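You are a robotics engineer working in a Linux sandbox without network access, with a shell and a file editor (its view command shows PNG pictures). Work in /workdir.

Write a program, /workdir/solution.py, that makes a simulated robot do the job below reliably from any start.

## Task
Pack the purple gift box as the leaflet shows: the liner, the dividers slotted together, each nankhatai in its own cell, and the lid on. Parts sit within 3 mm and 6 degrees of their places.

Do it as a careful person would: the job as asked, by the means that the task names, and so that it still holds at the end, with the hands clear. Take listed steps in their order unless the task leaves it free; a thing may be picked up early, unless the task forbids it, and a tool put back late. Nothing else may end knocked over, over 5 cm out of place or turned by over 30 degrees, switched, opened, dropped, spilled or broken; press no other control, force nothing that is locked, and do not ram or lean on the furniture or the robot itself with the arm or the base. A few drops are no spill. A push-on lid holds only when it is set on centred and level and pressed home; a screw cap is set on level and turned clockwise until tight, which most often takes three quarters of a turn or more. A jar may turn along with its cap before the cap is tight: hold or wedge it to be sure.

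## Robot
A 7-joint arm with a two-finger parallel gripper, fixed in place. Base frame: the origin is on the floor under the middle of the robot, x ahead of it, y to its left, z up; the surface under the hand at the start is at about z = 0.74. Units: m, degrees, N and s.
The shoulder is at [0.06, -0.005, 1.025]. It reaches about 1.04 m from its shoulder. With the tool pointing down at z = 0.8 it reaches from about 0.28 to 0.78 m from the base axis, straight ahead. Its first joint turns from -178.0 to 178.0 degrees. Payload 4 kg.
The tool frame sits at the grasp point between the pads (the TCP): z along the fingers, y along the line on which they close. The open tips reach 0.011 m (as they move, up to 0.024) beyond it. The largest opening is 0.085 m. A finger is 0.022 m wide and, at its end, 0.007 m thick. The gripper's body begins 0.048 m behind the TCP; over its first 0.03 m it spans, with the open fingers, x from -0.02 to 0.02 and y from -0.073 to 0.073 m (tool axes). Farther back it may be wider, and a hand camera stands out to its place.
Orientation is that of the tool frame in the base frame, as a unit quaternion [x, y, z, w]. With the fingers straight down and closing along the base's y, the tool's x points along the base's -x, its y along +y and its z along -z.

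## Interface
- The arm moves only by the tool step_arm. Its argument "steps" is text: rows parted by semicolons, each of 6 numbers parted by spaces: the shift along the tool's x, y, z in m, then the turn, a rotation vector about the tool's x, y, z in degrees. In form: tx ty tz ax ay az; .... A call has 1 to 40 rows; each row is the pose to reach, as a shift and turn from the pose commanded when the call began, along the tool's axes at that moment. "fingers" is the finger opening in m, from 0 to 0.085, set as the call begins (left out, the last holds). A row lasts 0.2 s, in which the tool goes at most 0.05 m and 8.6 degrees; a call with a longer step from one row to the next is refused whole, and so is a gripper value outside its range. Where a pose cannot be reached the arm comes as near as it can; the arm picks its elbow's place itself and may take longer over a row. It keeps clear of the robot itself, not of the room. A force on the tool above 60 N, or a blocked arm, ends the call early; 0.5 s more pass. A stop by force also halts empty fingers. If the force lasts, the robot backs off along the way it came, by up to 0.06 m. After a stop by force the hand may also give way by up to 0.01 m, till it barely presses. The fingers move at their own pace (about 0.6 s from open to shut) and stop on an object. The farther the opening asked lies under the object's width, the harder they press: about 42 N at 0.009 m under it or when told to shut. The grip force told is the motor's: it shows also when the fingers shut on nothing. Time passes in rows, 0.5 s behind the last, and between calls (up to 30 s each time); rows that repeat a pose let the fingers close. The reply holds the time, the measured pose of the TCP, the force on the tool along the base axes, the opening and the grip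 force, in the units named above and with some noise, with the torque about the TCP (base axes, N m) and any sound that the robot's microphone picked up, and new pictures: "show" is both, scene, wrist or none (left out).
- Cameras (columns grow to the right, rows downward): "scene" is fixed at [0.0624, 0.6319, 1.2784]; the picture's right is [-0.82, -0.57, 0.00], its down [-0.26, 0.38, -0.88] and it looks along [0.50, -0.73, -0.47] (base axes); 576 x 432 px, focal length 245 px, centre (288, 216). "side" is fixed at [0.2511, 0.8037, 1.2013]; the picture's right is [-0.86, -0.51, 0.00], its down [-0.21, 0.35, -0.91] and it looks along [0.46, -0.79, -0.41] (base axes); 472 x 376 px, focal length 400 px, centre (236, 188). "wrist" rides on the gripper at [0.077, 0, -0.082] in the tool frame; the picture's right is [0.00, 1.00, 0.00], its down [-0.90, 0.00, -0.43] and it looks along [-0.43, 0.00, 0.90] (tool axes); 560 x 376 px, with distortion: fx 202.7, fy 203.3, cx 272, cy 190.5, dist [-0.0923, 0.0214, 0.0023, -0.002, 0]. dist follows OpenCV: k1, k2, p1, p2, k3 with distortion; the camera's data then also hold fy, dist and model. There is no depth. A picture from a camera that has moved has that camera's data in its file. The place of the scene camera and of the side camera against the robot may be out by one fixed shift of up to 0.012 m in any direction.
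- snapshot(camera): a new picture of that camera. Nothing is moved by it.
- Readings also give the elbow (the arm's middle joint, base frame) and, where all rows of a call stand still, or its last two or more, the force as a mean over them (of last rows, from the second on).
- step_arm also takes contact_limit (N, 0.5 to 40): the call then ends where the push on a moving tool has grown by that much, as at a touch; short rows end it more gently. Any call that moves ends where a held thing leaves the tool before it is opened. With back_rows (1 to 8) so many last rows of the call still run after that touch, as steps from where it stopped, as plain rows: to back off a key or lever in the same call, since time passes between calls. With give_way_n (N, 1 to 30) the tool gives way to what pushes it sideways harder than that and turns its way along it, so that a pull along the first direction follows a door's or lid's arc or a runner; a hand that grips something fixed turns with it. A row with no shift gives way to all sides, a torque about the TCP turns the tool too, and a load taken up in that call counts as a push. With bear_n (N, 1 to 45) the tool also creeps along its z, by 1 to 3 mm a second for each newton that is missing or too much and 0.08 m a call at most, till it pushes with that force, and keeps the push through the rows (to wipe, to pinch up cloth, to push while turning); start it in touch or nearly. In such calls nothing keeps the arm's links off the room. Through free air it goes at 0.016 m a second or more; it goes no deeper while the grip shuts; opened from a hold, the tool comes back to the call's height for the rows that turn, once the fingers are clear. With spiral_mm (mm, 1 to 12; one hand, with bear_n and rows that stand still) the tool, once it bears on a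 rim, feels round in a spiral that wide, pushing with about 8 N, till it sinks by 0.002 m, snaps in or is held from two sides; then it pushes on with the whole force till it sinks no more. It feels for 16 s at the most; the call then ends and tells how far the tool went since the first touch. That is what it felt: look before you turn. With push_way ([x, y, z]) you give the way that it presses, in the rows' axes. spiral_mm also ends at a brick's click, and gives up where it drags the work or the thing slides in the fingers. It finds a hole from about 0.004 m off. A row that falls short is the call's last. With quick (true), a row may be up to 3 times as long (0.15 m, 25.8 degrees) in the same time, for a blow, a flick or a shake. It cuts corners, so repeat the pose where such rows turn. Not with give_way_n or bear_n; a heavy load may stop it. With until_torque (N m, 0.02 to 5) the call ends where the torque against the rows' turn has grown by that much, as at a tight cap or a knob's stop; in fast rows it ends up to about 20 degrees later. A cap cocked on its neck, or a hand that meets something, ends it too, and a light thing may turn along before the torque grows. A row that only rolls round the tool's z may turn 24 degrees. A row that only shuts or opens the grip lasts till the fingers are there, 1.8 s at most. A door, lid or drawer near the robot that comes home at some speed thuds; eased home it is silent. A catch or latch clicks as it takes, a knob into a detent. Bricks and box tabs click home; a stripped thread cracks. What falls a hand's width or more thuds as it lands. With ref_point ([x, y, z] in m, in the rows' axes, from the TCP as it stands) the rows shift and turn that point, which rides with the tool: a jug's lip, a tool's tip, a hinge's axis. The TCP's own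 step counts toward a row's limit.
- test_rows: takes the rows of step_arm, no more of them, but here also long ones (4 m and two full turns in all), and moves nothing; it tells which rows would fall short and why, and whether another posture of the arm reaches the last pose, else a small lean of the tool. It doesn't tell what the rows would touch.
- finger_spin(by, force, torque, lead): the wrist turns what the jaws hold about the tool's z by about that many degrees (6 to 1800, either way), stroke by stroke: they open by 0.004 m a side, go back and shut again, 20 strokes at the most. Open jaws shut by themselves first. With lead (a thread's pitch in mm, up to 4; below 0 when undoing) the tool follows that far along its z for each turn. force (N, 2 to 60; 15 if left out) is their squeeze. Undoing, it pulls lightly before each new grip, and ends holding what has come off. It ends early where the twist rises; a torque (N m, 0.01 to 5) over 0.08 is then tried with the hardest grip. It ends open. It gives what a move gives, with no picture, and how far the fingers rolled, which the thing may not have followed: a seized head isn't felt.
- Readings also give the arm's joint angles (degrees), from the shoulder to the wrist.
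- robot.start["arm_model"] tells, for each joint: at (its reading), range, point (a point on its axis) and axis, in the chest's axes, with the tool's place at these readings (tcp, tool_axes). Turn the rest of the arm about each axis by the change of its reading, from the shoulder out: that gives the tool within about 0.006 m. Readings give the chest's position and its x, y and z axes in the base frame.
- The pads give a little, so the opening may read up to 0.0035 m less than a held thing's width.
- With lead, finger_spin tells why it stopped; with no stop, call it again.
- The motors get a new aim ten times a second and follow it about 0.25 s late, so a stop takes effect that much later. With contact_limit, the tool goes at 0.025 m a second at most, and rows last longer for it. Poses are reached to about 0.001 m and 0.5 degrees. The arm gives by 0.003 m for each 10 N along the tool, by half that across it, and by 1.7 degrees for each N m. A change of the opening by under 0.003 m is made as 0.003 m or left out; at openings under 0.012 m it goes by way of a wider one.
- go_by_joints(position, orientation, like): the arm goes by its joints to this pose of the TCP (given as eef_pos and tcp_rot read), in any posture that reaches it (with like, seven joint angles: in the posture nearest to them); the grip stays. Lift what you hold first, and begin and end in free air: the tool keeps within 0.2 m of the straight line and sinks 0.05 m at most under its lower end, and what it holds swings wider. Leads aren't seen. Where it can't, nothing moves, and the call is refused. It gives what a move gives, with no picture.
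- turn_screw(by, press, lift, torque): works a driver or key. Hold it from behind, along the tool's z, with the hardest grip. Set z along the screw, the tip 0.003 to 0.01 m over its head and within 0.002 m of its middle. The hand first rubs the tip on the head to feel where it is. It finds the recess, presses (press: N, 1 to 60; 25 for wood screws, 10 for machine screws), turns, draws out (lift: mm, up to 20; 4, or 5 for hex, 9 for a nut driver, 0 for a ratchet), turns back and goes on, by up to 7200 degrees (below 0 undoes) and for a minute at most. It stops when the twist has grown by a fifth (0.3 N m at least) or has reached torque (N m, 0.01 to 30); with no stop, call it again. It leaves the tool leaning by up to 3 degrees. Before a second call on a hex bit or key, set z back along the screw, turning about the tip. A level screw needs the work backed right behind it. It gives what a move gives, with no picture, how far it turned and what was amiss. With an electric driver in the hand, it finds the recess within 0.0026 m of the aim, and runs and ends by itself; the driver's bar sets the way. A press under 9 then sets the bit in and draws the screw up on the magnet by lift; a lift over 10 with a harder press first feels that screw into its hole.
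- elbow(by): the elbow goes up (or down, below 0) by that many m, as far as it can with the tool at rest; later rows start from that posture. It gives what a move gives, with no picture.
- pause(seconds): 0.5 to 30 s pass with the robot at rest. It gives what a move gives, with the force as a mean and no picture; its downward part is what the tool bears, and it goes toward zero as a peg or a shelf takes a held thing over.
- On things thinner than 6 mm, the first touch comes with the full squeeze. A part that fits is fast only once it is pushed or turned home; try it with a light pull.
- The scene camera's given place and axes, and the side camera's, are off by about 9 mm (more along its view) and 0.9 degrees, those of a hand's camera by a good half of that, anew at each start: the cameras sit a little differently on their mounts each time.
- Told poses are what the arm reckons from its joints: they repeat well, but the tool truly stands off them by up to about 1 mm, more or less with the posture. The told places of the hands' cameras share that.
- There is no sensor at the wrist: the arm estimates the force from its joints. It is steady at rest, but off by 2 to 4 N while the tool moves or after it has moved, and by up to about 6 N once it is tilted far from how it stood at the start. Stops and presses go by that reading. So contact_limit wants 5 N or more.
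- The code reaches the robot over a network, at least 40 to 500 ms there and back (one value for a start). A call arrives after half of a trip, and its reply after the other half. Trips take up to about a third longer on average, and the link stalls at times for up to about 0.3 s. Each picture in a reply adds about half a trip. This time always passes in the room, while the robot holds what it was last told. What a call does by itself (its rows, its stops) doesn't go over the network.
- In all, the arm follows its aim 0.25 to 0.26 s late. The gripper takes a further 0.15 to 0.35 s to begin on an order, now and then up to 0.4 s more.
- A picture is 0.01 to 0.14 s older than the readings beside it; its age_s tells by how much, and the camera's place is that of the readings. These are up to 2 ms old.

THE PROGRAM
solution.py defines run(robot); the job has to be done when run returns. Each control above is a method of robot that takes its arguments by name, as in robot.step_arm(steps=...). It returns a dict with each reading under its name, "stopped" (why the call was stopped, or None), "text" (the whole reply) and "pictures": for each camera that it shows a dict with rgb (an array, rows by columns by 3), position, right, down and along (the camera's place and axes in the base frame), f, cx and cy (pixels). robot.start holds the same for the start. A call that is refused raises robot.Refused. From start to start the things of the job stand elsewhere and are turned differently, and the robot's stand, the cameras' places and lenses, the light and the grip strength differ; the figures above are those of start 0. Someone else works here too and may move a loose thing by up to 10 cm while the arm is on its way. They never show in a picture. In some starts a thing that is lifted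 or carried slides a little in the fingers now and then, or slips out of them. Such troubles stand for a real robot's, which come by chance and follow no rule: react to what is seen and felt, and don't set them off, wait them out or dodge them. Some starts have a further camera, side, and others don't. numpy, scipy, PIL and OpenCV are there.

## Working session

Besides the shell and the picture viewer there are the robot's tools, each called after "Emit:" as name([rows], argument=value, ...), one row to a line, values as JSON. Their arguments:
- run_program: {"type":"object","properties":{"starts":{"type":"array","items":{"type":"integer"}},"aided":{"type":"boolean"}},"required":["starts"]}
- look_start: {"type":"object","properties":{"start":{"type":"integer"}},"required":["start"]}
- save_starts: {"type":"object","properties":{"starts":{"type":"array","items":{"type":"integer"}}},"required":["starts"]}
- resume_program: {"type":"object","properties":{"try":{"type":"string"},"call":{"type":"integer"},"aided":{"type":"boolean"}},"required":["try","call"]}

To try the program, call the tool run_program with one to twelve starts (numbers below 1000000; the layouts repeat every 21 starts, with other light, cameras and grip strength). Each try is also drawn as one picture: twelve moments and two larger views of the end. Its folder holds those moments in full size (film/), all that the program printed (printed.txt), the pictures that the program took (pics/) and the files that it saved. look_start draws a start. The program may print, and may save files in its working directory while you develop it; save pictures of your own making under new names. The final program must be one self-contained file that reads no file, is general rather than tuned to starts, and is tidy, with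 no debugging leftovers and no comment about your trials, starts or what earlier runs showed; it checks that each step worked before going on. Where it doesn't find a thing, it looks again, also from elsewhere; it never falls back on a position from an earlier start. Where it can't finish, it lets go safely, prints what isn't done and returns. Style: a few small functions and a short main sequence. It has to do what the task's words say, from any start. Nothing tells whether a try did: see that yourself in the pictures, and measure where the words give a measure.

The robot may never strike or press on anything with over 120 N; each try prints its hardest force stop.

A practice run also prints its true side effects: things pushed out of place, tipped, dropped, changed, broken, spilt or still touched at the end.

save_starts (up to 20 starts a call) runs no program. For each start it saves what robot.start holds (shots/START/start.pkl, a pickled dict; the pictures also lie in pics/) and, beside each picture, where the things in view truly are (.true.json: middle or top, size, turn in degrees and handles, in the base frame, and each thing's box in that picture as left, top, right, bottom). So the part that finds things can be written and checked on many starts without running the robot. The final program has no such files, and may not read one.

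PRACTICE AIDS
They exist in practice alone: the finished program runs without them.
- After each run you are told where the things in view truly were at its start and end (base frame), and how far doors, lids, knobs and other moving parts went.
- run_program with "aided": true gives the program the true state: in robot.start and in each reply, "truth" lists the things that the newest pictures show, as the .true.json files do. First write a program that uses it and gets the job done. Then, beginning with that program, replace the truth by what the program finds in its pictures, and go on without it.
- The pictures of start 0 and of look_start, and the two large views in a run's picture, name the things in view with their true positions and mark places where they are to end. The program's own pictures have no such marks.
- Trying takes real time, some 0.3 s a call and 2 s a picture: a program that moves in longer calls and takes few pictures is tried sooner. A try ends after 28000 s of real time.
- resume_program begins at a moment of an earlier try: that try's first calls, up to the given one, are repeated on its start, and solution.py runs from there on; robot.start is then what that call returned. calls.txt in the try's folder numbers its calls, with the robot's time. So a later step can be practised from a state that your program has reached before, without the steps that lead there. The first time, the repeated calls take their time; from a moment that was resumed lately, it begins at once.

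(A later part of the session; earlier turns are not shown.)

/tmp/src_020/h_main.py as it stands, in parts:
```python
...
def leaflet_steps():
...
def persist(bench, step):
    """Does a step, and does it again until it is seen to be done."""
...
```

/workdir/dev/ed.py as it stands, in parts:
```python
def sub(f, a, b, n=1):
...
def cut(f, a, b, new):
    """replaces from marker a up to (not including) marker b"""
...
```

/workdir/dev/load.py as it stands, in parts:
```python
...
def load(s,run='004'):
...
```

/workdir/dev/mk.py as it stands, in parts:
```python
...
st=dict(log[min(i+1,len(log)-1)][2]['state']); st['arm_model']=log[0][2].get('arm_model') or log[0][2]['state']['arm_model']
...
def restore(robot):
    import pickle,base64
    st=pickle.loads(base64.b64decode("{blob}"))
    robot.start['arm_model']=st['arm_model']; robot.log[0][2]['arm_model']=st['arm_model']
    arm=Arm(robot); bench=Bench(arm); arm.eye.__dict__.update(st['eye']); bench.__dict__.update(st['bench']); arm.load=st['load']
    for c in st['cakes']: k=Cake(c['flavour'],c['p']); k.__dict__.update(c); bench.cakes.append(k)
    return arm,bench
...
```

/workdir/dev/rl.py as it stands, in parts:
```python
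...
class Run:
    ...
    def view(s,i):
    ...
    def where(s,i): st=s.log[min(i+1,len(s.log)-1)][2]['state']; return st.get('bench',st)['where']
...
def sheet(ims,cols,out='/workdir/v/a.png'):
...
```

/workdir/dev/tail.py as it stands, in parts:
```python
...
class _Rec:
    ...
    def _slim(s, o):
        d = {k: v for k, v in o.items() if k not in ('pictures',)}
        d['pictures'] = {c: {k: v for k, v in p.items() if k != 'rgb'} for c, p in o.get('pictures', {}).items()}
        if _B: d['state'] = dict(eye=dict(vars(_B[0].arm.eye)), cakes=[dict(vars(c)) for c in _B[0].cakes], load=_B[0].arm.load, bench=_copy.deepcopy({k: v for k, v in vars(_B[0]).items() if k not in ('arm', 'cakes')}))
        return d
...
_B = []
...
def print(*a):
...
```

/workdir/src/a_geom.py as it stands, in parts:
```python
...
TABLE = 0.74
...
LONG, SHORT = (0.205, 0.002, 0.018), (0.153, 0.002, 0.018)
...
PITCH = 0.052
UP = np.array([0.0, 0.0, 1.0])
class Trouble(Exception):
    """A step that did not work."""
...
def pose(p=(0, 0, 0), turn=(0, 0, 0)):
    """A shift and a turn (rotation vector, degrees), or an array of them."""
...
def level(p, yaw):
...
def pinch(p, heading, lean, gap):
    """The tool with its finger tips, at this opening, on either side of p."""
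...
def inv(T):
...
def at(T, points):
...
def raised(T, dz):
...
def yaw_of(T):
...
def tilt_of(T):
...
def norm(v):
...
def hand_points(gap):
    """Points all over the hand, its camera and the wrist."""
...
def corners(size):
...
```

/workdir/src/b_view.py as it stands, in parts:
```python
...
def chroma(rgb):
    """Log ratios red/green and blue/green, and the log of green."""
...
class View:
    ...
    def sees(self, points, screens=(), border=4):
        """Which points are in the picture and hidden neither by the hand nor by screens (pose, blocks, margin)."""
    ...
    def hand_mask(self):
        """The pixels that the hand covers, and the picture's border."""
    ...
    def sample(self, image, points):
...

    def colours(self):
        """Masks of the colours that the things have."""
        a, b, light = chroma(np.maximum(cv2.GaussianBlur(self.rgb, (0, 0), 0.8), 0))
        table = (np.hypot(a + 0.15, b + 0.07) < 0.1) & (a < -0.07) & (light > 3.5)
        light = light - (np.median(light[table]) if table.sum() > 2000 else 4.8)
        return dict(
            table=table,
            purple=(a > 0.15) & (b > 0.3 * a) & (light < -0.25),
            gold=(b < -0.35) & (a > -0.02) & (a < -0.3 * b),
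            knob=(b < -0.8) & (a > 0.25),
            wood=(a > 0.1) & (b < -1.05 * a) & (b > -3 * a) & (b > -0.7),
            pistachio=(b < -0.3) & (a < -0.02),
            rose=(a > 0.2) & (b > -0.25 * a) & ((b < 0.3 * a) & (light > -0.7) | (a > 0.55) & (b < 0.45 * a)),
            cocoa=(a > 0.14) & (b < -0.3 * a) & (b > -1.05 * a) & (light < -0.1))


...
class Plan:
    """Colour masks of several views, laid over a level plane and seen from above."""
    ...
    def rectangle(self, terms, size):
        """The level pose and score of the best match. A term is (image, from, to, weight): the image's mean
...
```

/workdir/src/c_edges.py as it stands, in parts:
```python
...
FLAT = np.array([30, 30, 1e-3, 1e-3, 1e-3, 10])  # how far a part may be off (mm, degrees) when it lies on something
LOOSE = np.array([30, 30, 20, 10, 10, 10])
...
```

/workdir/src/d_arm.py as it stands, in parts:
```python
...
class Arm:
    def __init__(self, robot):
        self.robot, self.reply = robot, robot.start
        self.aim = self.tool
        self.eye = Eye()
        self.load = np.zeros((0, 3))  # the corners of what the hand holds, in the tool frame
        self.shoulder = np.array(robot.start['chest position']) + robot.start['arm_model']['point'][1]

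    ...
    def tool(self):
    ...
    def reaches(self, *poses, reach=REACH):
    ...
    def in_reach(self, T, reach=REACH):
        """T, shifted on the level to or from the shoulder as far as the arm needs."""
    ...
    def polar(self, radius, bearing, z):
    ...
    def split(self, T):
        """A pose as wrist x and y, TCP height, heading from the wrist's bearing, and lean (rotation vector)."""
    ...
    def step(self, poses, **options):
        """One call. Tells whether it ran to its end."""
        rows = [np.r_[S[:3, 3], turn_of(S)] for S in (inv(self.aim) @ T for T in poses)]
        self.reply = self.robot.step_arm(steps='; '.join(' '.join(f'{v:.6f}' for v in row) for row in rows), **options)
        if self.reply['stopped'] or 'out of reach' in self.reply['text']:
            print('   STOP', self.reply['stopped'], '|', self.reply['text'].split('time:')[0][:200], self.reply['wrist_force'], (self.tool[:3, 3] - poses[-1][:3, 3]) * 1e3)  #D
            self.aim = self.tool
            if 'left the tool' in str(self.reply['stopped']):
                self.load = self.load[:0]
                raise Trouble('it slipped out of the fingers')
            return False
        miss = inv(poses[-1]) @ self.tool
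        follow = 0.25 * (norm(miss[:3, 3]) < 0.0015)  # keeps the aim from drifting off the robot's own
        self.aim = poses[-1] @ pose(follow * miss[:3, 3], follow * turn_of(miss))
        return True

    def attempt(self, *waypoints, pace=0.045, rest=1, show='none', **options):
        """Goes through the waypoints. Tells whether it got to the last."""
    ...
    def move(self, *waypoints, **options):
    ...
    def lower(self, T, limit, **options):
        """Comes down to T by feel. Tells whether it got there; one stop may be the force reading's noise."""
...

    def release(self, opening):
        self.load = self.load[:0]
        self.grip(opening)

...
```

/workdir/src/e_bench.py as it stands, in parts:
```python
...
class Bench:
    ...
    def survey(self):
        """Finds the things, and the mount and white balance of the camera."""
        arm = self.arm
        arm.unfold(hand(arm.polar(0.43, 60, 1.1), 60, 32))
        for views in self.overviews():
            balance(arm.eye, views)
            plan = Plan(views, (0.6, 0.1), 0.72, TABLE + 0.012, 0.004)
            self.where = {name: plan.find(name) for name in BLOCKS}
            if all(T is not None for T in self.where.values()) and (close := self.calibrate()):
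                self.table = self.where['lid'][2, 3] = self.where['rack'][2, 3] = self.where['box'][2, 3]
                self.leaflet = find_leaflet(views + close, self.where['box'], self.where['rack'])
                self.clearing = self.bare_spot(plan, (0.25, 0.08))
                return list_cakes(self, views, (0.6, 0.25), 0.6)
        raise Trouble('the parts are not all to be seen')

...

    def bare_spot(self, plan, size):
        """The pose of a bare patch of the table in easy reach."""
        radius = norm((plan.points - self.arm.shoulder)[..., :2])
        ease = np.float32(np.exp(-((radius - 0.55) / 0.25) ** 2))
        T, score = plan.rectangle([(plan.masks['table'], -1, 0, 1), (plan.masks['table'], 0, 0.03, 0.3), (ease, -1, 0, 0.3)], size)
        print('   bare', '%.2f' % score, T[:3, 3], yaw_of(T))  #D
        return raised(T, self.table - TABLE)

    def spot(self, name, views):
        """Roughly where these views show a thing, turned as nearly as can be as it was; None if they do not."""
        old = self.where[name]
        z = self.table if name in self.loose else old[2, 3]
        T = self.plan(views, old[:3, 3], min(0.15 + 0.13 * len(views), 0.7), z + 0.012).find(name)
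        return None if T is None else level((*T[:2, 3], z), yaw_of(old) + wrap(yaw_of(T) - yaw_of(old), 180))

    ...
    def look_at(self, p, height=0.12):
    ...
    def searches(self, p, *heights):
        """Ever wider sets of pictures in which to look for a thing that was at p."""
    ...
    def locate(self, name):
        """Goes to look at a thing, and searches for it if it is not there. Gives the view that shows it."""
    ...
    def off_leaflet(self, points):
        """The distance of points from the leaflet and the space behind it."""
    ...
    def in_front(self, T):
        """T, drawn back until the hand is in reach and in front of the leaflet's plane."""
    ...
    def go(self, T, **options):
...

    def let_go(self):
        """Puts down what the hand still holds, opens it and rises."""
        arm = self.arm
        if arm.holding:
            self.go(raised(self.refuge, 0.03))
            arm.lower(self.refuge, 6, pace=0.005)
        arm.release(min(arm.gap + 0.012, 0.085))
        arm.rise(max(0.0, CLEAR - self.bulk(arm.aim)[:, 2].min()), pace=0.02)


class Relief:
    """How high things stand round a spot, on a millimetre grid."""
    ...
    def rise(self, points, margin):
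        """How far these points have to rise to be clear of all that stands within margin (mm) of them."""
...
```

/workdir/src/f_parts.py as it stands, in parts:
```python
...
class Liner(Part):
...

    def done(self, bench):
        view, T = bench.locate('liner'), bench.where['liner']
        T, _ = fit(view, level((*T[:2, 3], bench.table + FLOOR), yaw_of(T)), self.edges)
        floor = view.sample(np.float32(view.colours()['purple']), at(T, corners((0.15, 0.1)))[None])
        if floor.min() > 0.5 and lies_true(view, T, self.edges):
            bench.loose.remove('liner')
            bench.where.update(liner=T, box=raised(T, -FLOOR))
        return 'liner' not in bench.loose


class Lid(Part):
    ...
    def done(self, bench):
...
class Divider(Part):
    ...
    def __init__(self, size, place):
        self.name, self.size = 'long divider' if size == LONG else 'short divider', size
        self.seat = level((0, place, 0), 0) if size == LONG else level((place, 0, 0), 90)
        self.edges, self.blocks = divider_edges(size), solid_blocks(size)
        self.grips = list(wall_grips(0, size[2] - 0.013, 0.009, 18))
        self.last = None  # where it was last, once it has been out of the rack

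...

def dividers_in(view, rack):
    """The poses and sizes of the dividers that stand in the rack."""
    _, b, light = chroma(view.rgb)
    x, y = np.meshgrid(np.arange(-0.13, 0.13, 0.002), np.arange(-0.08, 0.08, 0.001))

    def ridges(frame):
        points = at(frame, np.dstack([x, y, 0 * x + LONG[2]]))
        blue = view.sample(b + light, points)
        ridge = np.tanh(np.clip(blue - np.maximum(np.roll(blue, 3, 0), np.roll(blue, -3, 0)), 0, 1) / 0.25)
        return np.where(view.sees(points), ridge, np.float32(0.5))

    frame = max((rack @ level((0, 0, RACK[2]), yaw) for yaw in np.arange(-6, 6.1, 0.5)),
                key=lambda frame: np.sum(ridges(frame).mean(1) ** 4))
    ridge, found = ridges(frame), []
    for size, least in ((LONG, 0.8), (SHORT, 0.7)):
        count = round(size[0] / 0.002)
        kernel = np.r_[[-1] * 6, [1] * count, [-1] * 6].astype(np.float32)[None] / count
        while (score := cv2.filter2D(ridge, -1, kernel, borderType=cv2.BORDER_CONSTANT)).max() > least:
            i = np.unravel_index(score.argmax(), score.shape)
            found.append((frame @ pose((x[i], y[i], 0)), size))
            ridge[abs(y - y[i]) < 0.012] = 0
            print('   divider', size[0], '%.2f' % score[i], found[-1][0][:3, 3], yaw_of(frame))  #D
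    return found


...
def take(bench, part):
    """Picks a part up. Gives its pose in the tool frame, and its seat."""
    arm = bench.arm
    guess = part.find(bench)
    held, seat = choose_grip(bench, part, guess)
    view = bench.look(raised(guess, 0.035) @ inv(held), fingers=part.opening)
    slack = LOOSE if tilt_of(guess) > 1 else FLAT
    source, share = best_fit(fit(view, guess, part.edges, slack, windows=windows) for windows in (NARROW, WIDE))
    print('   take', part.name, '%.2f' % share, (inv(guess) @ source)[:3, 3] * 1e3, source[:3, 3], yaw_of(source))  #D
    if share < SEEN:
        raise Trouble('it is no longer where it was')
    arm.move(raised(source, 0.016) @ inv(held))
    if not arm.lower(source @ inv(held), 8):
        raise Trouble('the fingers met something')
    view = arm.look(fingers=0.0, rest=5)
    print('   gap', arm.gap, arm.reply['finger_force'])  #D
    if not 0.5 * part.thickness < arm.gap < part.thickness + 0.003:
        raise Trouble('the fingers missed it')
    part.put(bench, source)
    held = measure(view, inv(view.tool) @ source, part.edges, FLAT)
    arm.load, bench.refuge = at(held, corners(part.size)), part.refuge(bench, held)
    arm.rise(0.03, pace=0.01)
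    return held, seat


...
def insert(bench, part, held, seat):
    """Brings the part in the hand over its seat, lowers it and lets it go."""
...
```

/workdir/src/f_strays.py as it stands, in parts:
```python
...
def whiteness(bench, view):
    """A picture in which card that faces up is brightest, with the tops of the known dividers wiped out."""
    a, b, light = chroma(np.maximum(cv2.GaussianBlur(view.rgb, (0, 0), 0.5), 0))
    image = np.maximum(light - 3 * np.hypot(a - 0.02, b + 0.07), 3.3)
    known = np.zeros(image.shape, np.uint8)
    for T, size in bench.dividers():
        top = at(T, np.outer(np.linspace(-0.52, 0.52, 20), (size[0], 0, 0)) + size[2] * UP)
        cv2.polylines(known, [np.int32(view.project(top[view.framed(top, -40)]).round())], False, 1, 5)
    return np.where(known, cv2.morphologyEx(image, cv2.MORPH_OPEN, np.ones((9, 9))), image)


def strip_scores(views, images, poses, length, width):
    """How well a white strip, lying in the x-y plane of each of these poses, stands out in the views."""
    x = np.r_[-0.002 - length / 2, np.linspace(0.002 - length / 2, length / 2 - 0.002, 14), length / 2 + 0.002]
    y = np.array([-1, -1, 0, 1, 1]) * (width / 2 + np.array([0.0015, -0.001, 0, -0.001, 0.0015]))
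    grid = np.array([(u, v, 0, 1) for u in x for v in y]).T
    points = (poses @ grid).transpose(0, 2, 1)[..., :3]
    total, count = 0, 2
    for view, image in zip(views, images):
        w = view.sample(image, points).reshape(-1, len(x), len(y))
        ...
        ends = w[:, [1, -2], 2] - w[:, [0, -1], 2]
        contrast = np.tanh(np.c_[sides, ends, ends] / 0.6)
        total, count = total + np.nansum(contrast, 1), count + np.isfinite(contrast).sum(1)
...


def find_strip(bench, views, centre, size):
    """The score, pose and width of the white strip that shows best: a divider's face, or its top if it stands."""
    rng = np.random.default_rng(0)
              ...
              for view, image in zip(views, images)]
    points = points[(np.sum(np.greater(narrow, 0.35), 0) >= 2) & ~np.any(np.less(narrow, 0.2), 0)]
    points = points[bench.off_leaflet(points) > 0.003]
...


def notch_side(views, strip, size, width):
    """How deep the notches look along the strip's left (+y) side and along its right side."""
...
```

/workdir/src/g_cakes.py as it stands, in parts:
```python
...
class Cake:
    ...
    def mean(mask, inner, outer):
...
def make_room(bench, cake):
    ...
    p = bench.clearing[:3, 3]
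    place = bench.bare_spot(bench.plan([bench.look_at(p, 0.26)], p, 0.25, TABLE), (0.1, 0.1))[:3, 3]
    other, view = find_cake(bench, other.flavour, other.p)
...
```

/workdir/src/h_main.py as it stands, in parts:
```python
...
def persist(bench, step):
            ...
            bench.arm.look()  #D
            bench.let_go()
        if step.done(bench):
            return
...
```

View /workdir/v/a.png

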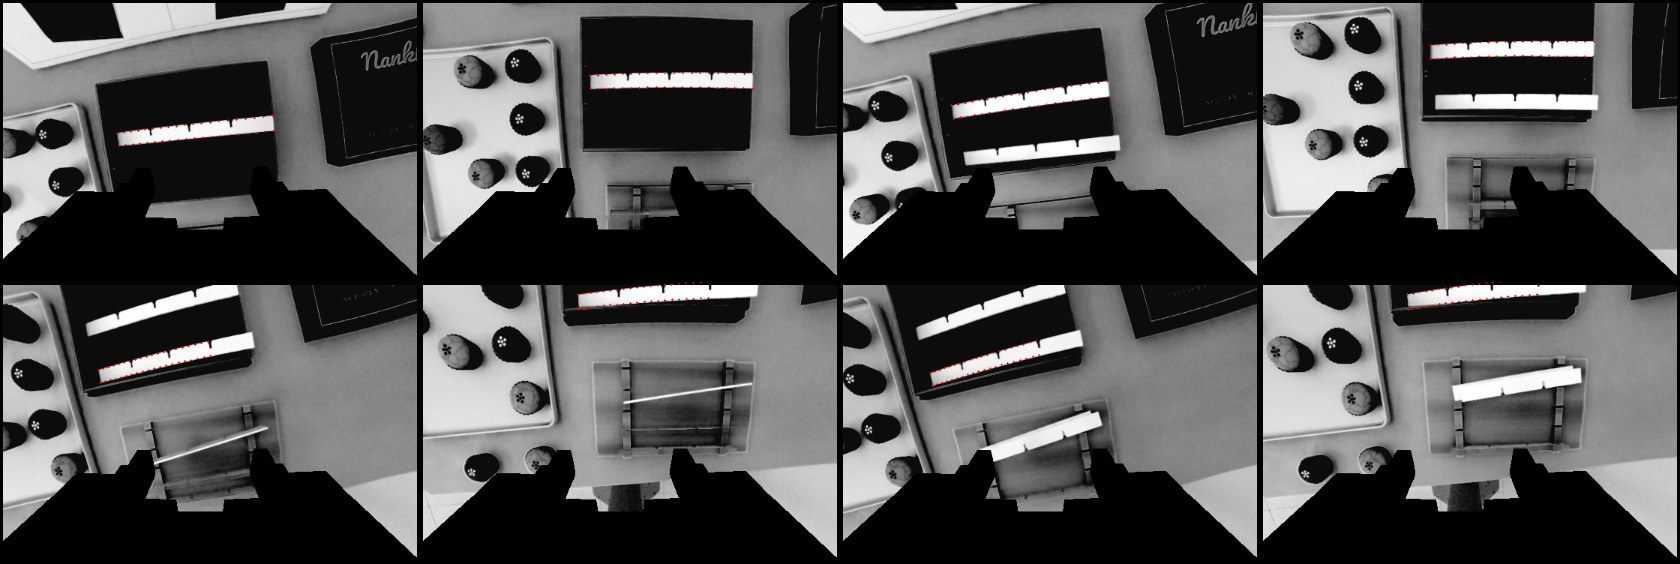

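```bash
cd /workdir && python3 - <<'EOF'
exec(open('/workdir/dev/ed.py').read())
cut('f_strays.py', "def notch_side", None, '''def notch_depth(views, strip, size, y):
    """How dark a divider's notches show along this line of the strip."""
    notches = np.array((-1, 0, 1) if size == LONG else (-0.5, 0.5)) * PITCH
    points = at(strip, [[(x + dx, y, 0) for dx in np.arange(-0.006, 0.0061, 0.0005)] for x in notches])
    rows = np.concatenate([view.sample(np.log(view.raw[..., 2] + 6), points)[view.sees(points).all(1)] for view in views])
    depth = np.median(np.minimum(rows[:, :4].mean(1), rows[:, -4:].mean(1)) - rows[:, 6:-6].min(1))
    print('   notch', y, '%.2f' % depth)  #D
    return depth


def find_fallen(bench, size):
    """The strip that shows of a fallen divider, and whether it stands the right way up, or else None.
    If it lies, its top is toward the strip's y."""
    centres = [T[:3, 3] for T in (bench.arm.left_at, bench.clearing, bench.where['rack'], bench.where['box'])]
    for _ in range(7):
        if not centres:
            break
        centre = np.r_[centres.pop(0)[:2], TABLE]
        views = [bench.look_at(at(level(centre, bench.arm.bearing(centre) + way), (0.07, 0, 0)), 0.11)
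                 for way in (0, 90, 180, 270)]
        score, strip, width = find_strip(bench, views, centre, size)
        if score > 0.35 and norm(strip[:2, 3] - centre[:2]) > 0.07:
            centres.insert(0, strip[:3, 3])
        elif score > 0.5 and width == size[1]:
            return strip, (notch_depth(views, strip, size, 0) > 0.15) == (size == LONG)
        elif score > 0.5:
            left = notch_depth(views, strip, size, 0.006) > notch_depth(views, strip, size, -0.006)
            return strip @ level((0, 0, 0), 0 if left == (size == LONG) else 180), None
    raise Trouble('it is not to be seen')


# ---------------------------------------------------------------- standing a fallen divider up
EDGES_OPEN, EDGES_HOLD = 0.025, 0.0155  # openings for taking a lying divider gently by its long edges


def corner_pinch(x, z, heading, lean):
    """The tool leaning along a strip, with the corners of its finger tips on either side of (x, 0, z)."""
    return pinch((x, 0, z), heading, lean, LONG[2]) @ pose((0.011, 0, 0))


def corner_grip(bench, relief, strip, size):
    """The place, heading and lean of a pinch for which a lying divider leaves room; at its middle if it can be."""
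    for x in sorted(np.linspace(-1, 1, 11) * (size[0] / 2 - 0.01), key=abs):
        for lean in (42, 35, 28):
            for heading in (0, 180):
                T = strip @ corner_pinch(x, -size[1], heading, lean)
                points = at(T, hand_points(EDGES_OPEN))
                if (bench.arm.reaches(T, raised(T, 0.04)) and bench.off_leaflet(points).min() > 0.008
                        and relief.rise(points, 1) < 0.002):
                    return x, heading, lean
    return None


def over_clearing(bench, grip):
    """The tool pose that puts a divider, gripped like this, on the clearing."""
    arm = bench.arm
    poses = [bench.clearing @ level((0, 0, 0), turn) @ grip for turn in (0, 180)]
    return arm.in_reach(min(poses, key=lambda T: 1000 * norm((arm.in_reach(T) - T)[:3, 3]) + abs(arm.split(T)[3])))


def topple_in_hand(bench, grip):
    """Turns the hand on its side and opens it a little, so that a divider held by its edges falls flat on a pad."""
    arm, bearing = bench.arm, bench.arm.bearing(bench.clearing[:3, 3])
    T = pose(turn=(108, 0, 0)) @ grip
    T = level(arm.polar(0.68, bearing, 0.95), bearing - np.degrees(np.arctan2(T[1, 2], T[0, 2]))) @ T
    high = raised(bench.refuge, 0.2)
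    bench.go(high)
    arm.move(bench.in_front(T), rest=3)
    arm.grip(0.024)
    arm.grip(0.0)
    print('   toppled', arm.gap)  #D
    arm.move(high)


def bring_to_clearing(bench, strip, size, x, heading, lean):
    """Takes a lying divider to the clearing, and stands it up there if it could be taken by its middle."""
    arm, grip = bench.arm, corner_pinch(x, -size[1] - 0.002, heading, lean)
    bench.go(raised(strip @ grip, 0.025), fingers=EDGES_OPEN)
    arm.lower(strip @ grip, 10)
    arm.grip(EDGES_HOLD)
    print('   edge gap', arm.gap, arm.reply['finger_force'], arm.reply['wrist_force'], x, heading, lean)  #D
    if arm.gap < size[2] - 0.0015:
        raise Trouble('the fingers missed it')
    arm.load, bench.refuge = at(inv(grip), corners((size[0], size[2]))), over_clearing(bench, corner_pinch(x, 0.001, heading, lean))
    arm.rise(0.03, pace=0.01)
    if x == 0:
        topple_in_hand(bench, grip)
    bench.put_down()
    if arm.gap < 2 * size[1]:  # lets its foot down on the table and rights it again
        arm.release(0.012)
        arm.grip(0.0)
    bench.let_go()


def drag(bench, p, heading, shift):
    """Presses lightly on p with the shut fingers and draws them along."""
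    arm = bench.arm
    poses = [pinch(p, heading + turn, lean, 0.0) for lean in (0, 10, 20) for turn in (0, 180)]
    T = next((T for T in poses if arm.reaches(T, raised(T, 0.03), pose(shift) @ T)), None)
    if T is None:
        raise Trouble('it is out of reach')
    bench.go(raised(T, 0.02), fingers=0.0)
    arm.lower(raised(T, -0.002), 8)
    print('   drag', p, shift, arm.reply['wrist_force'])  #D
    arm.attempt(pose(shift) @ arm.aim, contact_limit=10)
    arm.left_at = arm.aim
    arm.rise(0.03, pace=0.015)


def way_out(bench, relief, strip, size):
    """The shortest shift that takes a lying divider to where it can be pinched."""
    face = np.array([(x, y, -size[1]) for x in np.linspace(-0.48, 0.48, 40) * size[0] for y in (-0.007, 0, 0.007)])
    shifts = [at(level((0, 0, 0), yaw_of(strip)), (x, y, 0)) for x in np.arange(-0.12, 0.121, 0.04) for y in np.arange(-0.06, 0.061, 0.006)]
    for shift in sorted(shifts, key=norm):
        if (all(relief.rise(at(strip, face) + share * shift, 0) < 0.005 for share in (0.25, 0.5, 0.75, 1))
                and corner_grip(bench, relief, pose(0.8 * shift) @ strip, size)):
            return shift
    raise Trouble('the fingers cannot get at it')


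def stand_up(bench, size):
    """Finds a divider that has fallen and sees to it that it stands. Gives its pose."""
    for _ in range(8):
        strip, upright = find_fallen(bench, size)
        p, relief = strip[:3, 3], Relief(bench, strip[:3, 3])
        if upright:
            return strip @ pose((0, 0, -size[2]))
        if upright is not None:
            drag(bench, p - 0.016 * strip[:3, 1] - 0.002 * UP, yaw_of(strip), 0.025 * strip[:3, 1] * (1, 1, 0))
        elif grip := corner_grip(bench, relief, strip, size):
            bring_to_clearing(bench, strip, size, *grip)
        elif abs(strip[2, 1]) > 0.3:
            drag(bench, p, yaw_of(strip), 0.015 * strip[:3, 2] * (1, 1, 0) / norm(strip[:2, 2]) - 0.008 * abs(strip[2, 1]) * UP)
        else:
            drag(bench, p, yaw_of(strip), way_out(bench, relief, strip, size))
    raise Trouble('it will not stand')
''')
sub('e_bench.py', '''    def let_go(self):
        """Puts down what the hand still holds, opens it and rises."""
        arm = self.arm
        if arm.holding:
            self.go(raised(self.refuge, 0.03))
            arm.lower(self.refuge, 6, pace=0.005)
        arm.release''', '''    def put_down(self):
        if self.arm.holding:
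            self.go(raised(self.refuge, 0.025))
            self.arm.lower(self.refuge, 6, pace=0.005)

    def let_go(self):
        """Opens the hand and rises."""
        arm = self.arm
        arm.release''')
sub('h_main.py', "            bench.let_go()\n        if", "            bench.put_down()\n            bench.let_go()\n        if")
sub('h_main.py', "    bench.let_go()\n    print('END')", "    bench.put_down()\n    bench.let_go()\n    print('END')")
sub('d_arm.py', "        self.shoulder = ", "        self.left_at = self.aim       # where it last parted with a thing\n        self.shoulder = ")
sub('d_arm.py', "                self.load = self.load[:0]\n                raise", "                self.unload()\n                raise")
sub('d_arm.py', '''    def release(self, opening):
        self.load = self.load[:0]
''', '''    def unload(self):
        if len(self.load):
            self.load, self.left_at = self.load[:0], self.aim

    def release(self, opening):
        self.unload()
''')
cut('f_parts.py', "        self.last = None", "    def done(self, bench):\n        view = bench.locate('liner')\n        T = bench.where['liner'] @ self.seat", '''        self.taken = False

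    def find(self, bench):
        if not self.taken:
            bench.racked = look_at_rack(bench)
            mine = [i for i, (_, size) in enumerate(bench.racked) if size == self.size]
            if mine:
                return bench.racked.pop(min(mine, key=lambda i: norm((bench.racked[i][0] - bench.where['box'])[:3, 3])))[0]
        return stand_up(bench, self.size)

    def put(self, bench, T):
        self.taken = True

    def refuge(self, bench, held):
        return over_clearing(bench, inv(held))

''')
sub('f_parts.py', "def dividers_in(view, rack):", '''def look_at_rack(bench):
    """Finds the rack anew. Gives the dividers in it."""
    before = bench.where['rack'][:3, 3]
    for views in bench.searches(before, 0.12):
        if (rack := bench.spot('rack', views)) is not None:
            bench.where['rack'] = rack
            near = views[0].tool[2, 3] < TABLE + 0.15 and norm(rack[:3, 3] - before) < 0.04
            return dividers_in(views[0] if near else bench.look_at(rack[:3, 3]), rack)
    raise Trouble('the rack is not to be seen')


def dividers_in(view, rack):''')
sub('f_parts.py', "    slack = LOOSE if tilt_of(guess) > 1 else FLAT\n", "    slack = LOOSE if tilt_of(guess) > 1 and part.name in bench.loose else FLAT\n")
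s=open('/workdir/dev/tail.py').read().replace("load=_B[0].arm.load,","load=_B[0].arm.load, left_at=_B[0].arm.left_at,"); open('/workdir/dev/tail.py','w').write(s)
s=open('/workdir/dev/mk.py').read().replace("arm.load=st['load']","arm.load=st['load']; arm.left_at=st.get('left_at',arm.aim)"); open('/workdir/dev/mk.py','w').write(s)
EOF
cat > dev/e6.py <<'EOF'
def run(robot):
    arm, bench = restore(robot)
    for step in leaflet_steps()[1:3]:
        step.taken = True; arm.left_at = bench.where['box']
        persist(bench, step)
EOF
python3 dev/mk.py 022_start99 26 dev/e6.py; sed -n '26,28p;52,54p' runs/022_start99/calls.txt; wc -l runs/022_start99/calls.txt; grep bare runs/021*/notes.txt
```

```text
26 76.6 s step_arm
27 80.2 s step_arm
28 82.4 s step_arm
52 130.8 s step_arm
53 132.6 s step_arm
54 134.4 s step_arm
80 runs/022_start99/calls.txt
runs/021_start100/notes.txt:[10]    bare 1.46 [ 0.512 -0.34   0.74 ] 87.0
runs/021_start101/notes.txt:[10]    bare 1.57 [ 0.5   -0.428  0.74 ] 3.0000000000000004
runs/021_start102/notes.txt:[10]    bare 1.44 [0.584 0.532 0.74 ] 132.0
runs/021_start103/notes.txt:[10]    bare 1.42 [ 0.452 -0.468  0.74 ] 84.0
runs/021_start94/notes.txt:[10]    bare 1.46 [ 0.536 -0.304  0.74 ] 59.99999999999999
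runs/021_start95/notes.txt:[10]    bare 1.36 [ 0.58  -0.396  0.74 ] 69.0
runs/021_start96/notes.txt:[10]    bare 1.46 [0.64  0.464 0.74 ] 45.00000000000001
runs/021_start97/notes.txt:[10]    bare 1.41 [0.584 0.568 0.74 ] 153.0
runs/021_start98/notes.txt:[10]    bare 1.44 [0.64 0.48 0.74] 135.0
runs/021_start99/notes.txt:[10]    bare 1.45 [ 0.54  -0.328  0.74 ] 59.99999999999999
```

Emit:
resume_program(try="022_start99", call=53, aided=true)

```text
start 99: the program ran to its end; ended at 561 s after 194 calls; force stops 0; side effects: none; picture: runs/023_start99/film.png
truly, at the start (base frame, m): gift box middle [0.7, -0.093, 0.748], turned -93.0 degrees; gold liner middle [0.507, -0.402, 0.752], turned -87.0 degrees; long divider middle [0.556, -0.113, 0.755], turned -93.0 degrees; long divider middle [0.53, -0.111, 0.755], turned -93.0 degrees; short divider middle [0.504, -0.11, 0.755], turned -93.0 degrees; short divider middle [0.478, -0.108, 0.755], turned -93.0 degrees; short divider middle [0.452, -0.107, 0.755], turned -93.0 degrees; pistachio nankhatai middle [0.519, 0.323, 0.754], turned 88.0 degrees; pistachio nankhatai middle [0.653, 0.221, 0.758], turned -75.0 degrees; pistachio nankhatai middle [0.811, 0.263, 0.754], turned 70.0 degrees; pistachio nankhatai middle [0.618, 0.337, 0.754], turned 137.0 degrees; rose nankhatai middle [0.536, 0.079, 0.758], turned 105.0 degrees; rose nankhatai middle [0.602, 0.16, 0.758], turned -90.0 degrees; rose nankhatai middle [0.45, 0.079, 0.754], turned 76.0 degrees; rose nankhatai middle [0.738, 0.16, 0.758], turned -90.0 degrees; cocoa nankhatai middle [0.446, 0.175, 0.754], turned -173.0 degrees
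truly, at the end (base frame, m): gift box middle [0.699, -0.094, 0.748], turned -94.0 degrees; gold liner middle [0.699, -0.094, 0.756], turned -94.0 degrees; long divider middle [0.725, -0.095, 0.753], turned -94.0 degrees; long divider middle [0.54, -0.329, 0.741], turned -120.0 degrees; short divider middle [0.504, -0.11, 0.755], turned -94.0 degrees; short divider middle [0.478, -0.108, 0.755], turned -94.0 degrees; short divider middle [0.452, -0.107, 0.755], turned -94.0 degrees; pistachio nankhatai middle [0.519, 0.323, 0.754], turned 88.0 degrees; pistachio nankhatai middle [0.653, 0.221, 0.758], turned -75.0 degrees; pistachio nankhatai middle [0.811, 0.263, 0.754], turned 70.0 degrees; pistachio nankhatai middle [0.618, 0.337, 0.754], turned 137.0 degrees; rose nankhatai middle [0.536, 0.079, 0.758], turned 105.0 degrees; rose nankhatai middle [0.602, 0.16, 0.758], turned -90.0 degrees; rose nankhatai middle [0.45, 0.079, 0.754], turned 76.0 degrees; rose nankhatai middle [0.738, 0.16, 0.758], turned -90.0 degrees; cocoa nankhatai middle [0.446, 0.175, 0.754], turned -173.0 degrees
```

```bash
cd /workdir && cat > dev/sn.py <<'EOF'
import sys,glob,re
for d in sorted(glob.glob(f'/workdir/runs/{sys.argv[1].replace("/","_start")}*')):
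    print('#####',d[14:])
    for l in open(d+'/notes.txt'):
        if re.search(sys.argv[2] if len(sys.argv)>2 else 'strips|notch|edge gap|toppled|drag|DROP|TROUBLE|STOP|CRASH|NOT DONE|Stopped|==|placed',l):
            print(re.sub(r' +',' ',re.sub(r"; the commanded pose[^|]*\||['(),]",'',l.rstrip()))[:170])
EOF
python3 dev/sn.py 023 | head -70
```

```text
##### 023_start99
[0] == long divider
[4] strips [0.23 [ 0.638 -0.096 0.76 ] 85 9 0.94 [ 0.707 -0.096 0.759] 86 7]
[4] notch 0.006 -0.00
[4] notch -0.006 1.58
[7] edge gap 0.0175 5.4 [-2.3 0.4 -0.9] 0.0 0 42
[12] toppled 0.002
[23] strips [0.70 [ 0.54 -0.328 0.758] -120 0 0.14 [ 0.511 -0.205 0.755] 5 16]
[23] notch 0 0.64
[34] STOP stopped in row 10: the force on the tool changed by as much as was asked [-2.4 -0.2 0.4] [-0.351 -0.215 11.09 ]
[35] STOP stopped in row 4: the force on the tool changed by as much as was asked [-2.5 -0.3 -0.4] [ 0.049 -0.115 11.19 ]
[45] placed 1.00 [ 0.355 -0.115] 0.07 [ -1.722 30.29 240.856]
[45] == long divider
[49] strips [0.25 [0.655 0.044 0.757] -151 9 0.91 [ 0.641 -0.098 0.759] -93 7]
[49] notch 0.006 1.81
[49] notch -0.006 0.01
[52] edge gap 0.0182 8.2 [-1.5 1.2 -2.3] 0.0925 0 42
[61] strips [0.73 [ 0.64 -0.398 0.764] 91 0 0.69 [ 0.54 -0.329 0.743] -120 5]
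[65] strips [0.72 [ 0.64 -0.395 0.763] -89 0 0.53 [ 0.54 -0.328 0.743] -120 6]
[65] notch 0 0.07
[67] drag [ 0.624 -0.395 0.761] [0.025 0.001 0. ] [0.4 -1.2 2.3]
[73] strips [0.74 [ 0.661 -0.395 0.763] 92 0 0.40 [ 0.541 -0.328 0.745] -121 3]
[73] notch 0 0.05
[75] STOP stopped in row 2: the force on the tool changed by as much as was asked [-0.7 -1.0 0.5] [0.363 0.005 5.673]
[76] drag [ 0.677 -0.394 0.761] [-0.025 -0.001 -0. ] [-2.1 -0.5 6.4]
[82] strips [0.74 [ 0.64 -0.396 0.763] 92 0 0.42 [ 0.54 -0.329 0.743] -120 2]
[82] notch 0 0.05
[84] drag [ 0.656 -0.395 0.761] [-0.025 -0.001 -0. ] [-2.1 -0.6 4.4]
[85] STOP stopped in row 2: the force on the tool changed by as much as was asked [-1.1 -1.1 0.6] [ 2.855 -0.034 3.967]
[90] strips [0.76 [ 0.768 -0.395 0.764] -88 0 0.56 [ 0.541 -0.328 0.744] -120 2]
[94] strips [0.71 [ 0.768 -0.391 0.763] -88 1 0.24 [ 0.703 -0.298 0.756] 113 5]
[94] notch 0 0.07
[94] TROUBLE long divider: it is out of reach
[98] placed 0.06 [-5.653 0.055] 1.53 [ -0.587 -25.322 240.176]
[98] NOT DONE
[102] strips [0.73 [ 0.62 -0.397 0.763] 92 0 0.56 [ 0.541 -0.328 0.744] -120 1]
[102] notch 0 0.04
[104] drag [ 0.636 -0.396 0.761] [-0.025 -0.001 0. ] [-1.1 -0.7 4.6]
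[110] strips [0.66 [ 0.705 -0.494 0.764] -178 0 0.59 [ 0.541 -0.328 0.744] 60 4]
[114] strips [0.73 [ 0.748 -0.391 0.762] -88 1 0.19 [ 0.632 -0.452 0.758] 10 16]
[118] strips [0.73 [ 0.748 -0.392 0.763] 92 0 0.23 [ 0.634 -0.408 0.757] 10 5]
[118] notch 0 0.06
[118] TROUBLE long divider: it is out of reach
[122] placed 0.06 [-6.569 -6.916] 0.30 [ -1.869 -22.441 240.441]
[122] NOT DONE
[126] strips [0.76 [ 0.6 -0.398 0.763] -88 0 0.59 [ 0.54 -0.328 0.743] -120 2]
[126] notch 0 0.05
[128] drag [ 0.584 -0.398 0.761] [ 0.025 0.001 -0. ] [0.6 -0.8 -0.2]
[134] strips [0.73 [ 0.625 -0.397 0.763] -88 0 0.59 [ 0.541 -0.328 0.744] 60 3]
[134] notch 0 0.07
[136] drag [ 0.609 -0.397 0.761] [0.025 0.001 0. ] [-0.9 -1.0 2.4]
[142] strips [0.76 [ 0.651 -0.396 0.763] -88 0 0.57 [ 0.541 -0.328 0.744] 60 3]
[142] notch 0 0.06
[144] drag [ 0.635 -0.396 0.761] [ 0.025 0.001 -0. ] [-0.7 -0.7 2.6]
[150] strips [0.72 [ 0.676 -0.396 0.763] -88 0 0.39 [ 0.541 -0.328 0.744] 60 2]
[150] notch 0 0.05
[152] drag [ 0.66 -0.396 0.761] [ 0.025 0.001 -0. ] [0.7 -0.7 -0.2]
[158] strips [0.69 [ 0.702 -0.394 0.764] -86 0 0.22 [ 0.541 -0.324 0.739] 62 8]
[158] notch 0 0.05
[160] drag [ 0.686 -0.396 0.762] [0.025 0.002 0. ] [0.0 -1.4 -0.9]
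[166] strips [0.74 [ 0.727 -0.396 0.763] 96 0 0.21 [ 0.804 -0.418 0.765] -131 2]
[166] notch 0 0.06
[166] TROUBLE long divider: it is out of reach
[170] placed 0.05 [ 6.323 -2.434] 0.09 [ -1.695 -22.075 239.798]
[170] NOT DONE
[174] strips [0.70 [ 0.727 -0.393 0.764] 96 0 0.18 [ 0.814 -0.387 0.765] -76 12]
[174] notch 0 0.03
[174] TROUBLE long divider: it is out of reach
[178] placed 0.04 [5.828 1.957] 0.41 [ -1.939 -22.479 240.829]
[178] NOT DONE
```

```bash
cd /workdir && cat > /tmp/t.py <<'EOF'
exec(open('/workdir/dev/rl.py').read())
r=Run('023_start99'); ims=[]
for c in (20,21,58,59,62,63):
    b=r.bench(c); v=r.view(c); w=whiteness(b,v); t=np.median(w[v.colours()['table']])
    im=cv2.applyColorMap(np.clip((w-t+0.5)/1.5*255*~v.hand_mask(),0,255).astype('u1'),cv2.COLORMAP_TURBO); ims.append(im); print(t)
sheet(ims,3)
EOF
OMP_NUM_THREADS=1 python3 /tmp/t.py
```

```text
4.349803
4.347967
4.2708373
4.3529043
4.287943
4.3627405
```

View /workdir/v/a.png

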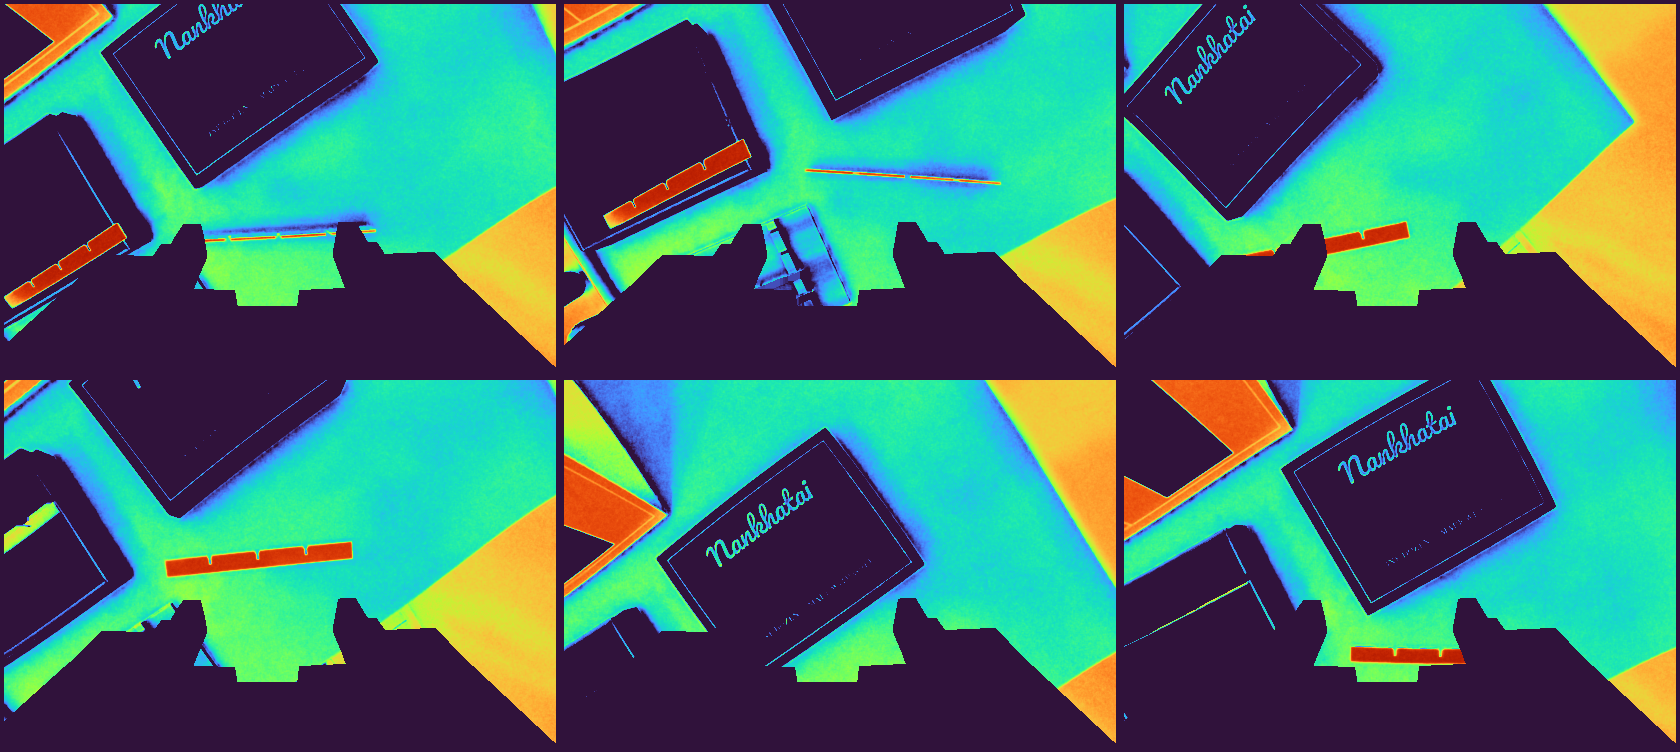

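```bash
cd /workdir && python3 - <<'EOF'
exec(open('/workdir/dev/ed.py').read())
cut('b_view.py', "    def colours(self):", "        return dict(", '''    def tones(self, blur):
        """The picture's chroma, its light as against the table's, and where the table shows."""
        a, b, light = chroma(np.maximum(cv2.GaussianBlur(self.rgb, (0, 0), blur), 0))
        table = (np.hypot(a + 0.15, b + 0.07) < 0.1) & (a < -0.07) & (light > 3.5)
        return a, b, light - (np.median(light[table]) if table.sum() > 2000 else 4.8), table

    def colours(self):
        """Masks of the colours that the things have."""
        a, b, light, table = self.tones(0.8)
''')
sub('f_strays.py', '''    """A picture in which card that faces up is brightest, with the tops of the known dividers wiped out."""
    a, b, light = chroma(np.maximum(cv2.GaussianBlur(view.rgb, (0, 0), 0.5), 0))
    image = np.maximum(light - 3 * np.hypot(a - 0.02, b + 0.07), 3.3)
''', '''    """How much whiter than the table the picture is, with the tops of the known dividers wiped out."""
    a, b, light, _ = view.tones(0.5)
    image = np.maximum(light - 3 * np.hypot(a - 0.02, b + 0.07) + 0.5, 0)
''')
sub('f_strays.py', "ends, ends] / 0.6)", "ends, ends] / 0.45)")
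sub('f_strays.py', "np.greater(narrow, 0.35), 0) >= 2) & ~np.any(np.less(narrow, 0.2), 0)", "np.greater(narrow, 0.25), 0) >= 2) & ~np.any(np.less(narrow, 0.1), 0)")
cut('f_strays.py', "def over_clearing", "def topple_in_hand", '''def over_clearing(bench, grip):
    """The tool pose that puts a divider, gripped like this, on the clearing."""
    poses = [bench.clearing @ level((0, 0, 0), turn) @ grip for turn in (0, 180)]
    return bench.in_front(min(poses, key=lambda T: 1e4 * norm((bench.in_front(T) - T)[:3, 3]) + abs(bench.arm.split(T)[3])))


''')
sub('f_strays.py', "high = raised(bench.refuge, 0.2)", "high = bench.in_front(raised(bench.refuge, 0.18))")
cut('e_bench.py', "    def bare_spot", "    def spot(", '''    def bare_spot(self, plan, size, near):
        """The pose of a bare patch of the table in easy reach, and near a point if it can be."""
        radius = norm((plan.points - self.arm.shoulder)[..., :2])
        ahead = at(inv(self.leaflet), plan.points)[..., 1] < -0.1
        ease = np.float32(np.exp(-((radius - 0.55) / 0.25) ** 2) - norm(plan.points - near) + ahead)
        bare = plan.masks['table'] + plan.masks['gold']
        T, score = plan.rectangle([(bare, -1, 0, 1), (bare, 0, 0.03, 0.3), (ease, -1, 0, 0.3)], size)
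        print('   bare', '%.2f' % score, T[:3, 3], yaw_of(T))  #D
        return raised(T, self.table - TABLE)

''')
sub('e_bench.py', "self.bare_spot(plan, (0.25, 0.08))", "self.bare_spot(plan, (0.24, 0.07), self.where['liner'][:3, 3])")
sub('g_cakes.py', "(0.1, 0.1))[:3, 3]", "(0.1, 0.1), p)[:3, 3]")
EOF
cat > /tmp/t.py <<'EOF'
exec(open('/workdir/dev/rl.py').read())
ims=[]
for name in [f'021_start{n}' for n in range(94,104)]+[f'020_start{n}' for n in (84,86,87,88,89,91,92,93)]:
    r=Run(name); views=[r.view(c) for c in (2,3,4)]
    st=r.log[11][2]['state']
    class R: pass
    rob=R(); rob.start=dict(r.log[0][2]); arm=Arm(rob); b=Bench(arm); s=st.get('bench',st); b.where=s['where']; b.leaflet=s['leaflet']; b.table=TABLE
    plan=Plan(views,(0.6,0.1),0.72,TABLE+0.012,0.004)
    _p=print; print=lambda *a:None
    T=b.bare_spot(plan,(0.24,0.07),b.where['liner'][:3,3]); print=_p; b.clearing=T
    G=corner_pinch(0,0.001,0,42); O=over_clearing(b,G); print(name[4:],'%.2f'%norm(T[:2,3]-arm.shoulder[:2]),'shift %.0f'%(norm((O@inv(G)-T)[:3,3])*1e3),'%.0f'%arm.split(O)[3],end=' | ')
    im=np.dstack([plan.masks['purple'],plan.masks['table']*0.6+plan.masks['gold'],plan.masks['gold']+plan.masks['wood']]); im=np.clip(im*255,0,255).astype('u1').copy()
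    q=((at(T,corners((0.24,0.07)))[[0,1,3,2],:2]-plan.points[0,0,:2])/0.004).astype(np.int32); cv2.polylines(im,[q],True,(255,255,255),1)
    ims.append(im[::-1][40:,60:340])
sheet(ims,6)
EOF
OMP_NUM_THREADS=1 python3 /tmp/t.py
```

```text
start94 0.56 shift 0 -83 | start95 0.66 shift 0 -71 | start96 0.73 shift 0 -40 | start97 0.71 shift 0 -20 | start98 0.83 shift 0 -35 | start99 0.58 shift 0 -75 | start100 0.57 shift 0 -73 | start101 0.50 shift 0 -85 | start102 0.77 shift 0 -27 | start103 0.60 shift 0 -72 | start84 0.59 shift 0 -76 | start86 0.62 shift 0 -51 | start87 0.64 shift 0 -69 | start88 0.53 shift 0 -74 | start89 0.60 shift 0 -67 | start91 0.57 shift 0 -75 | start92 0.60 shift 0 -62 | start93 0.86 shift 0 -25 | 
```

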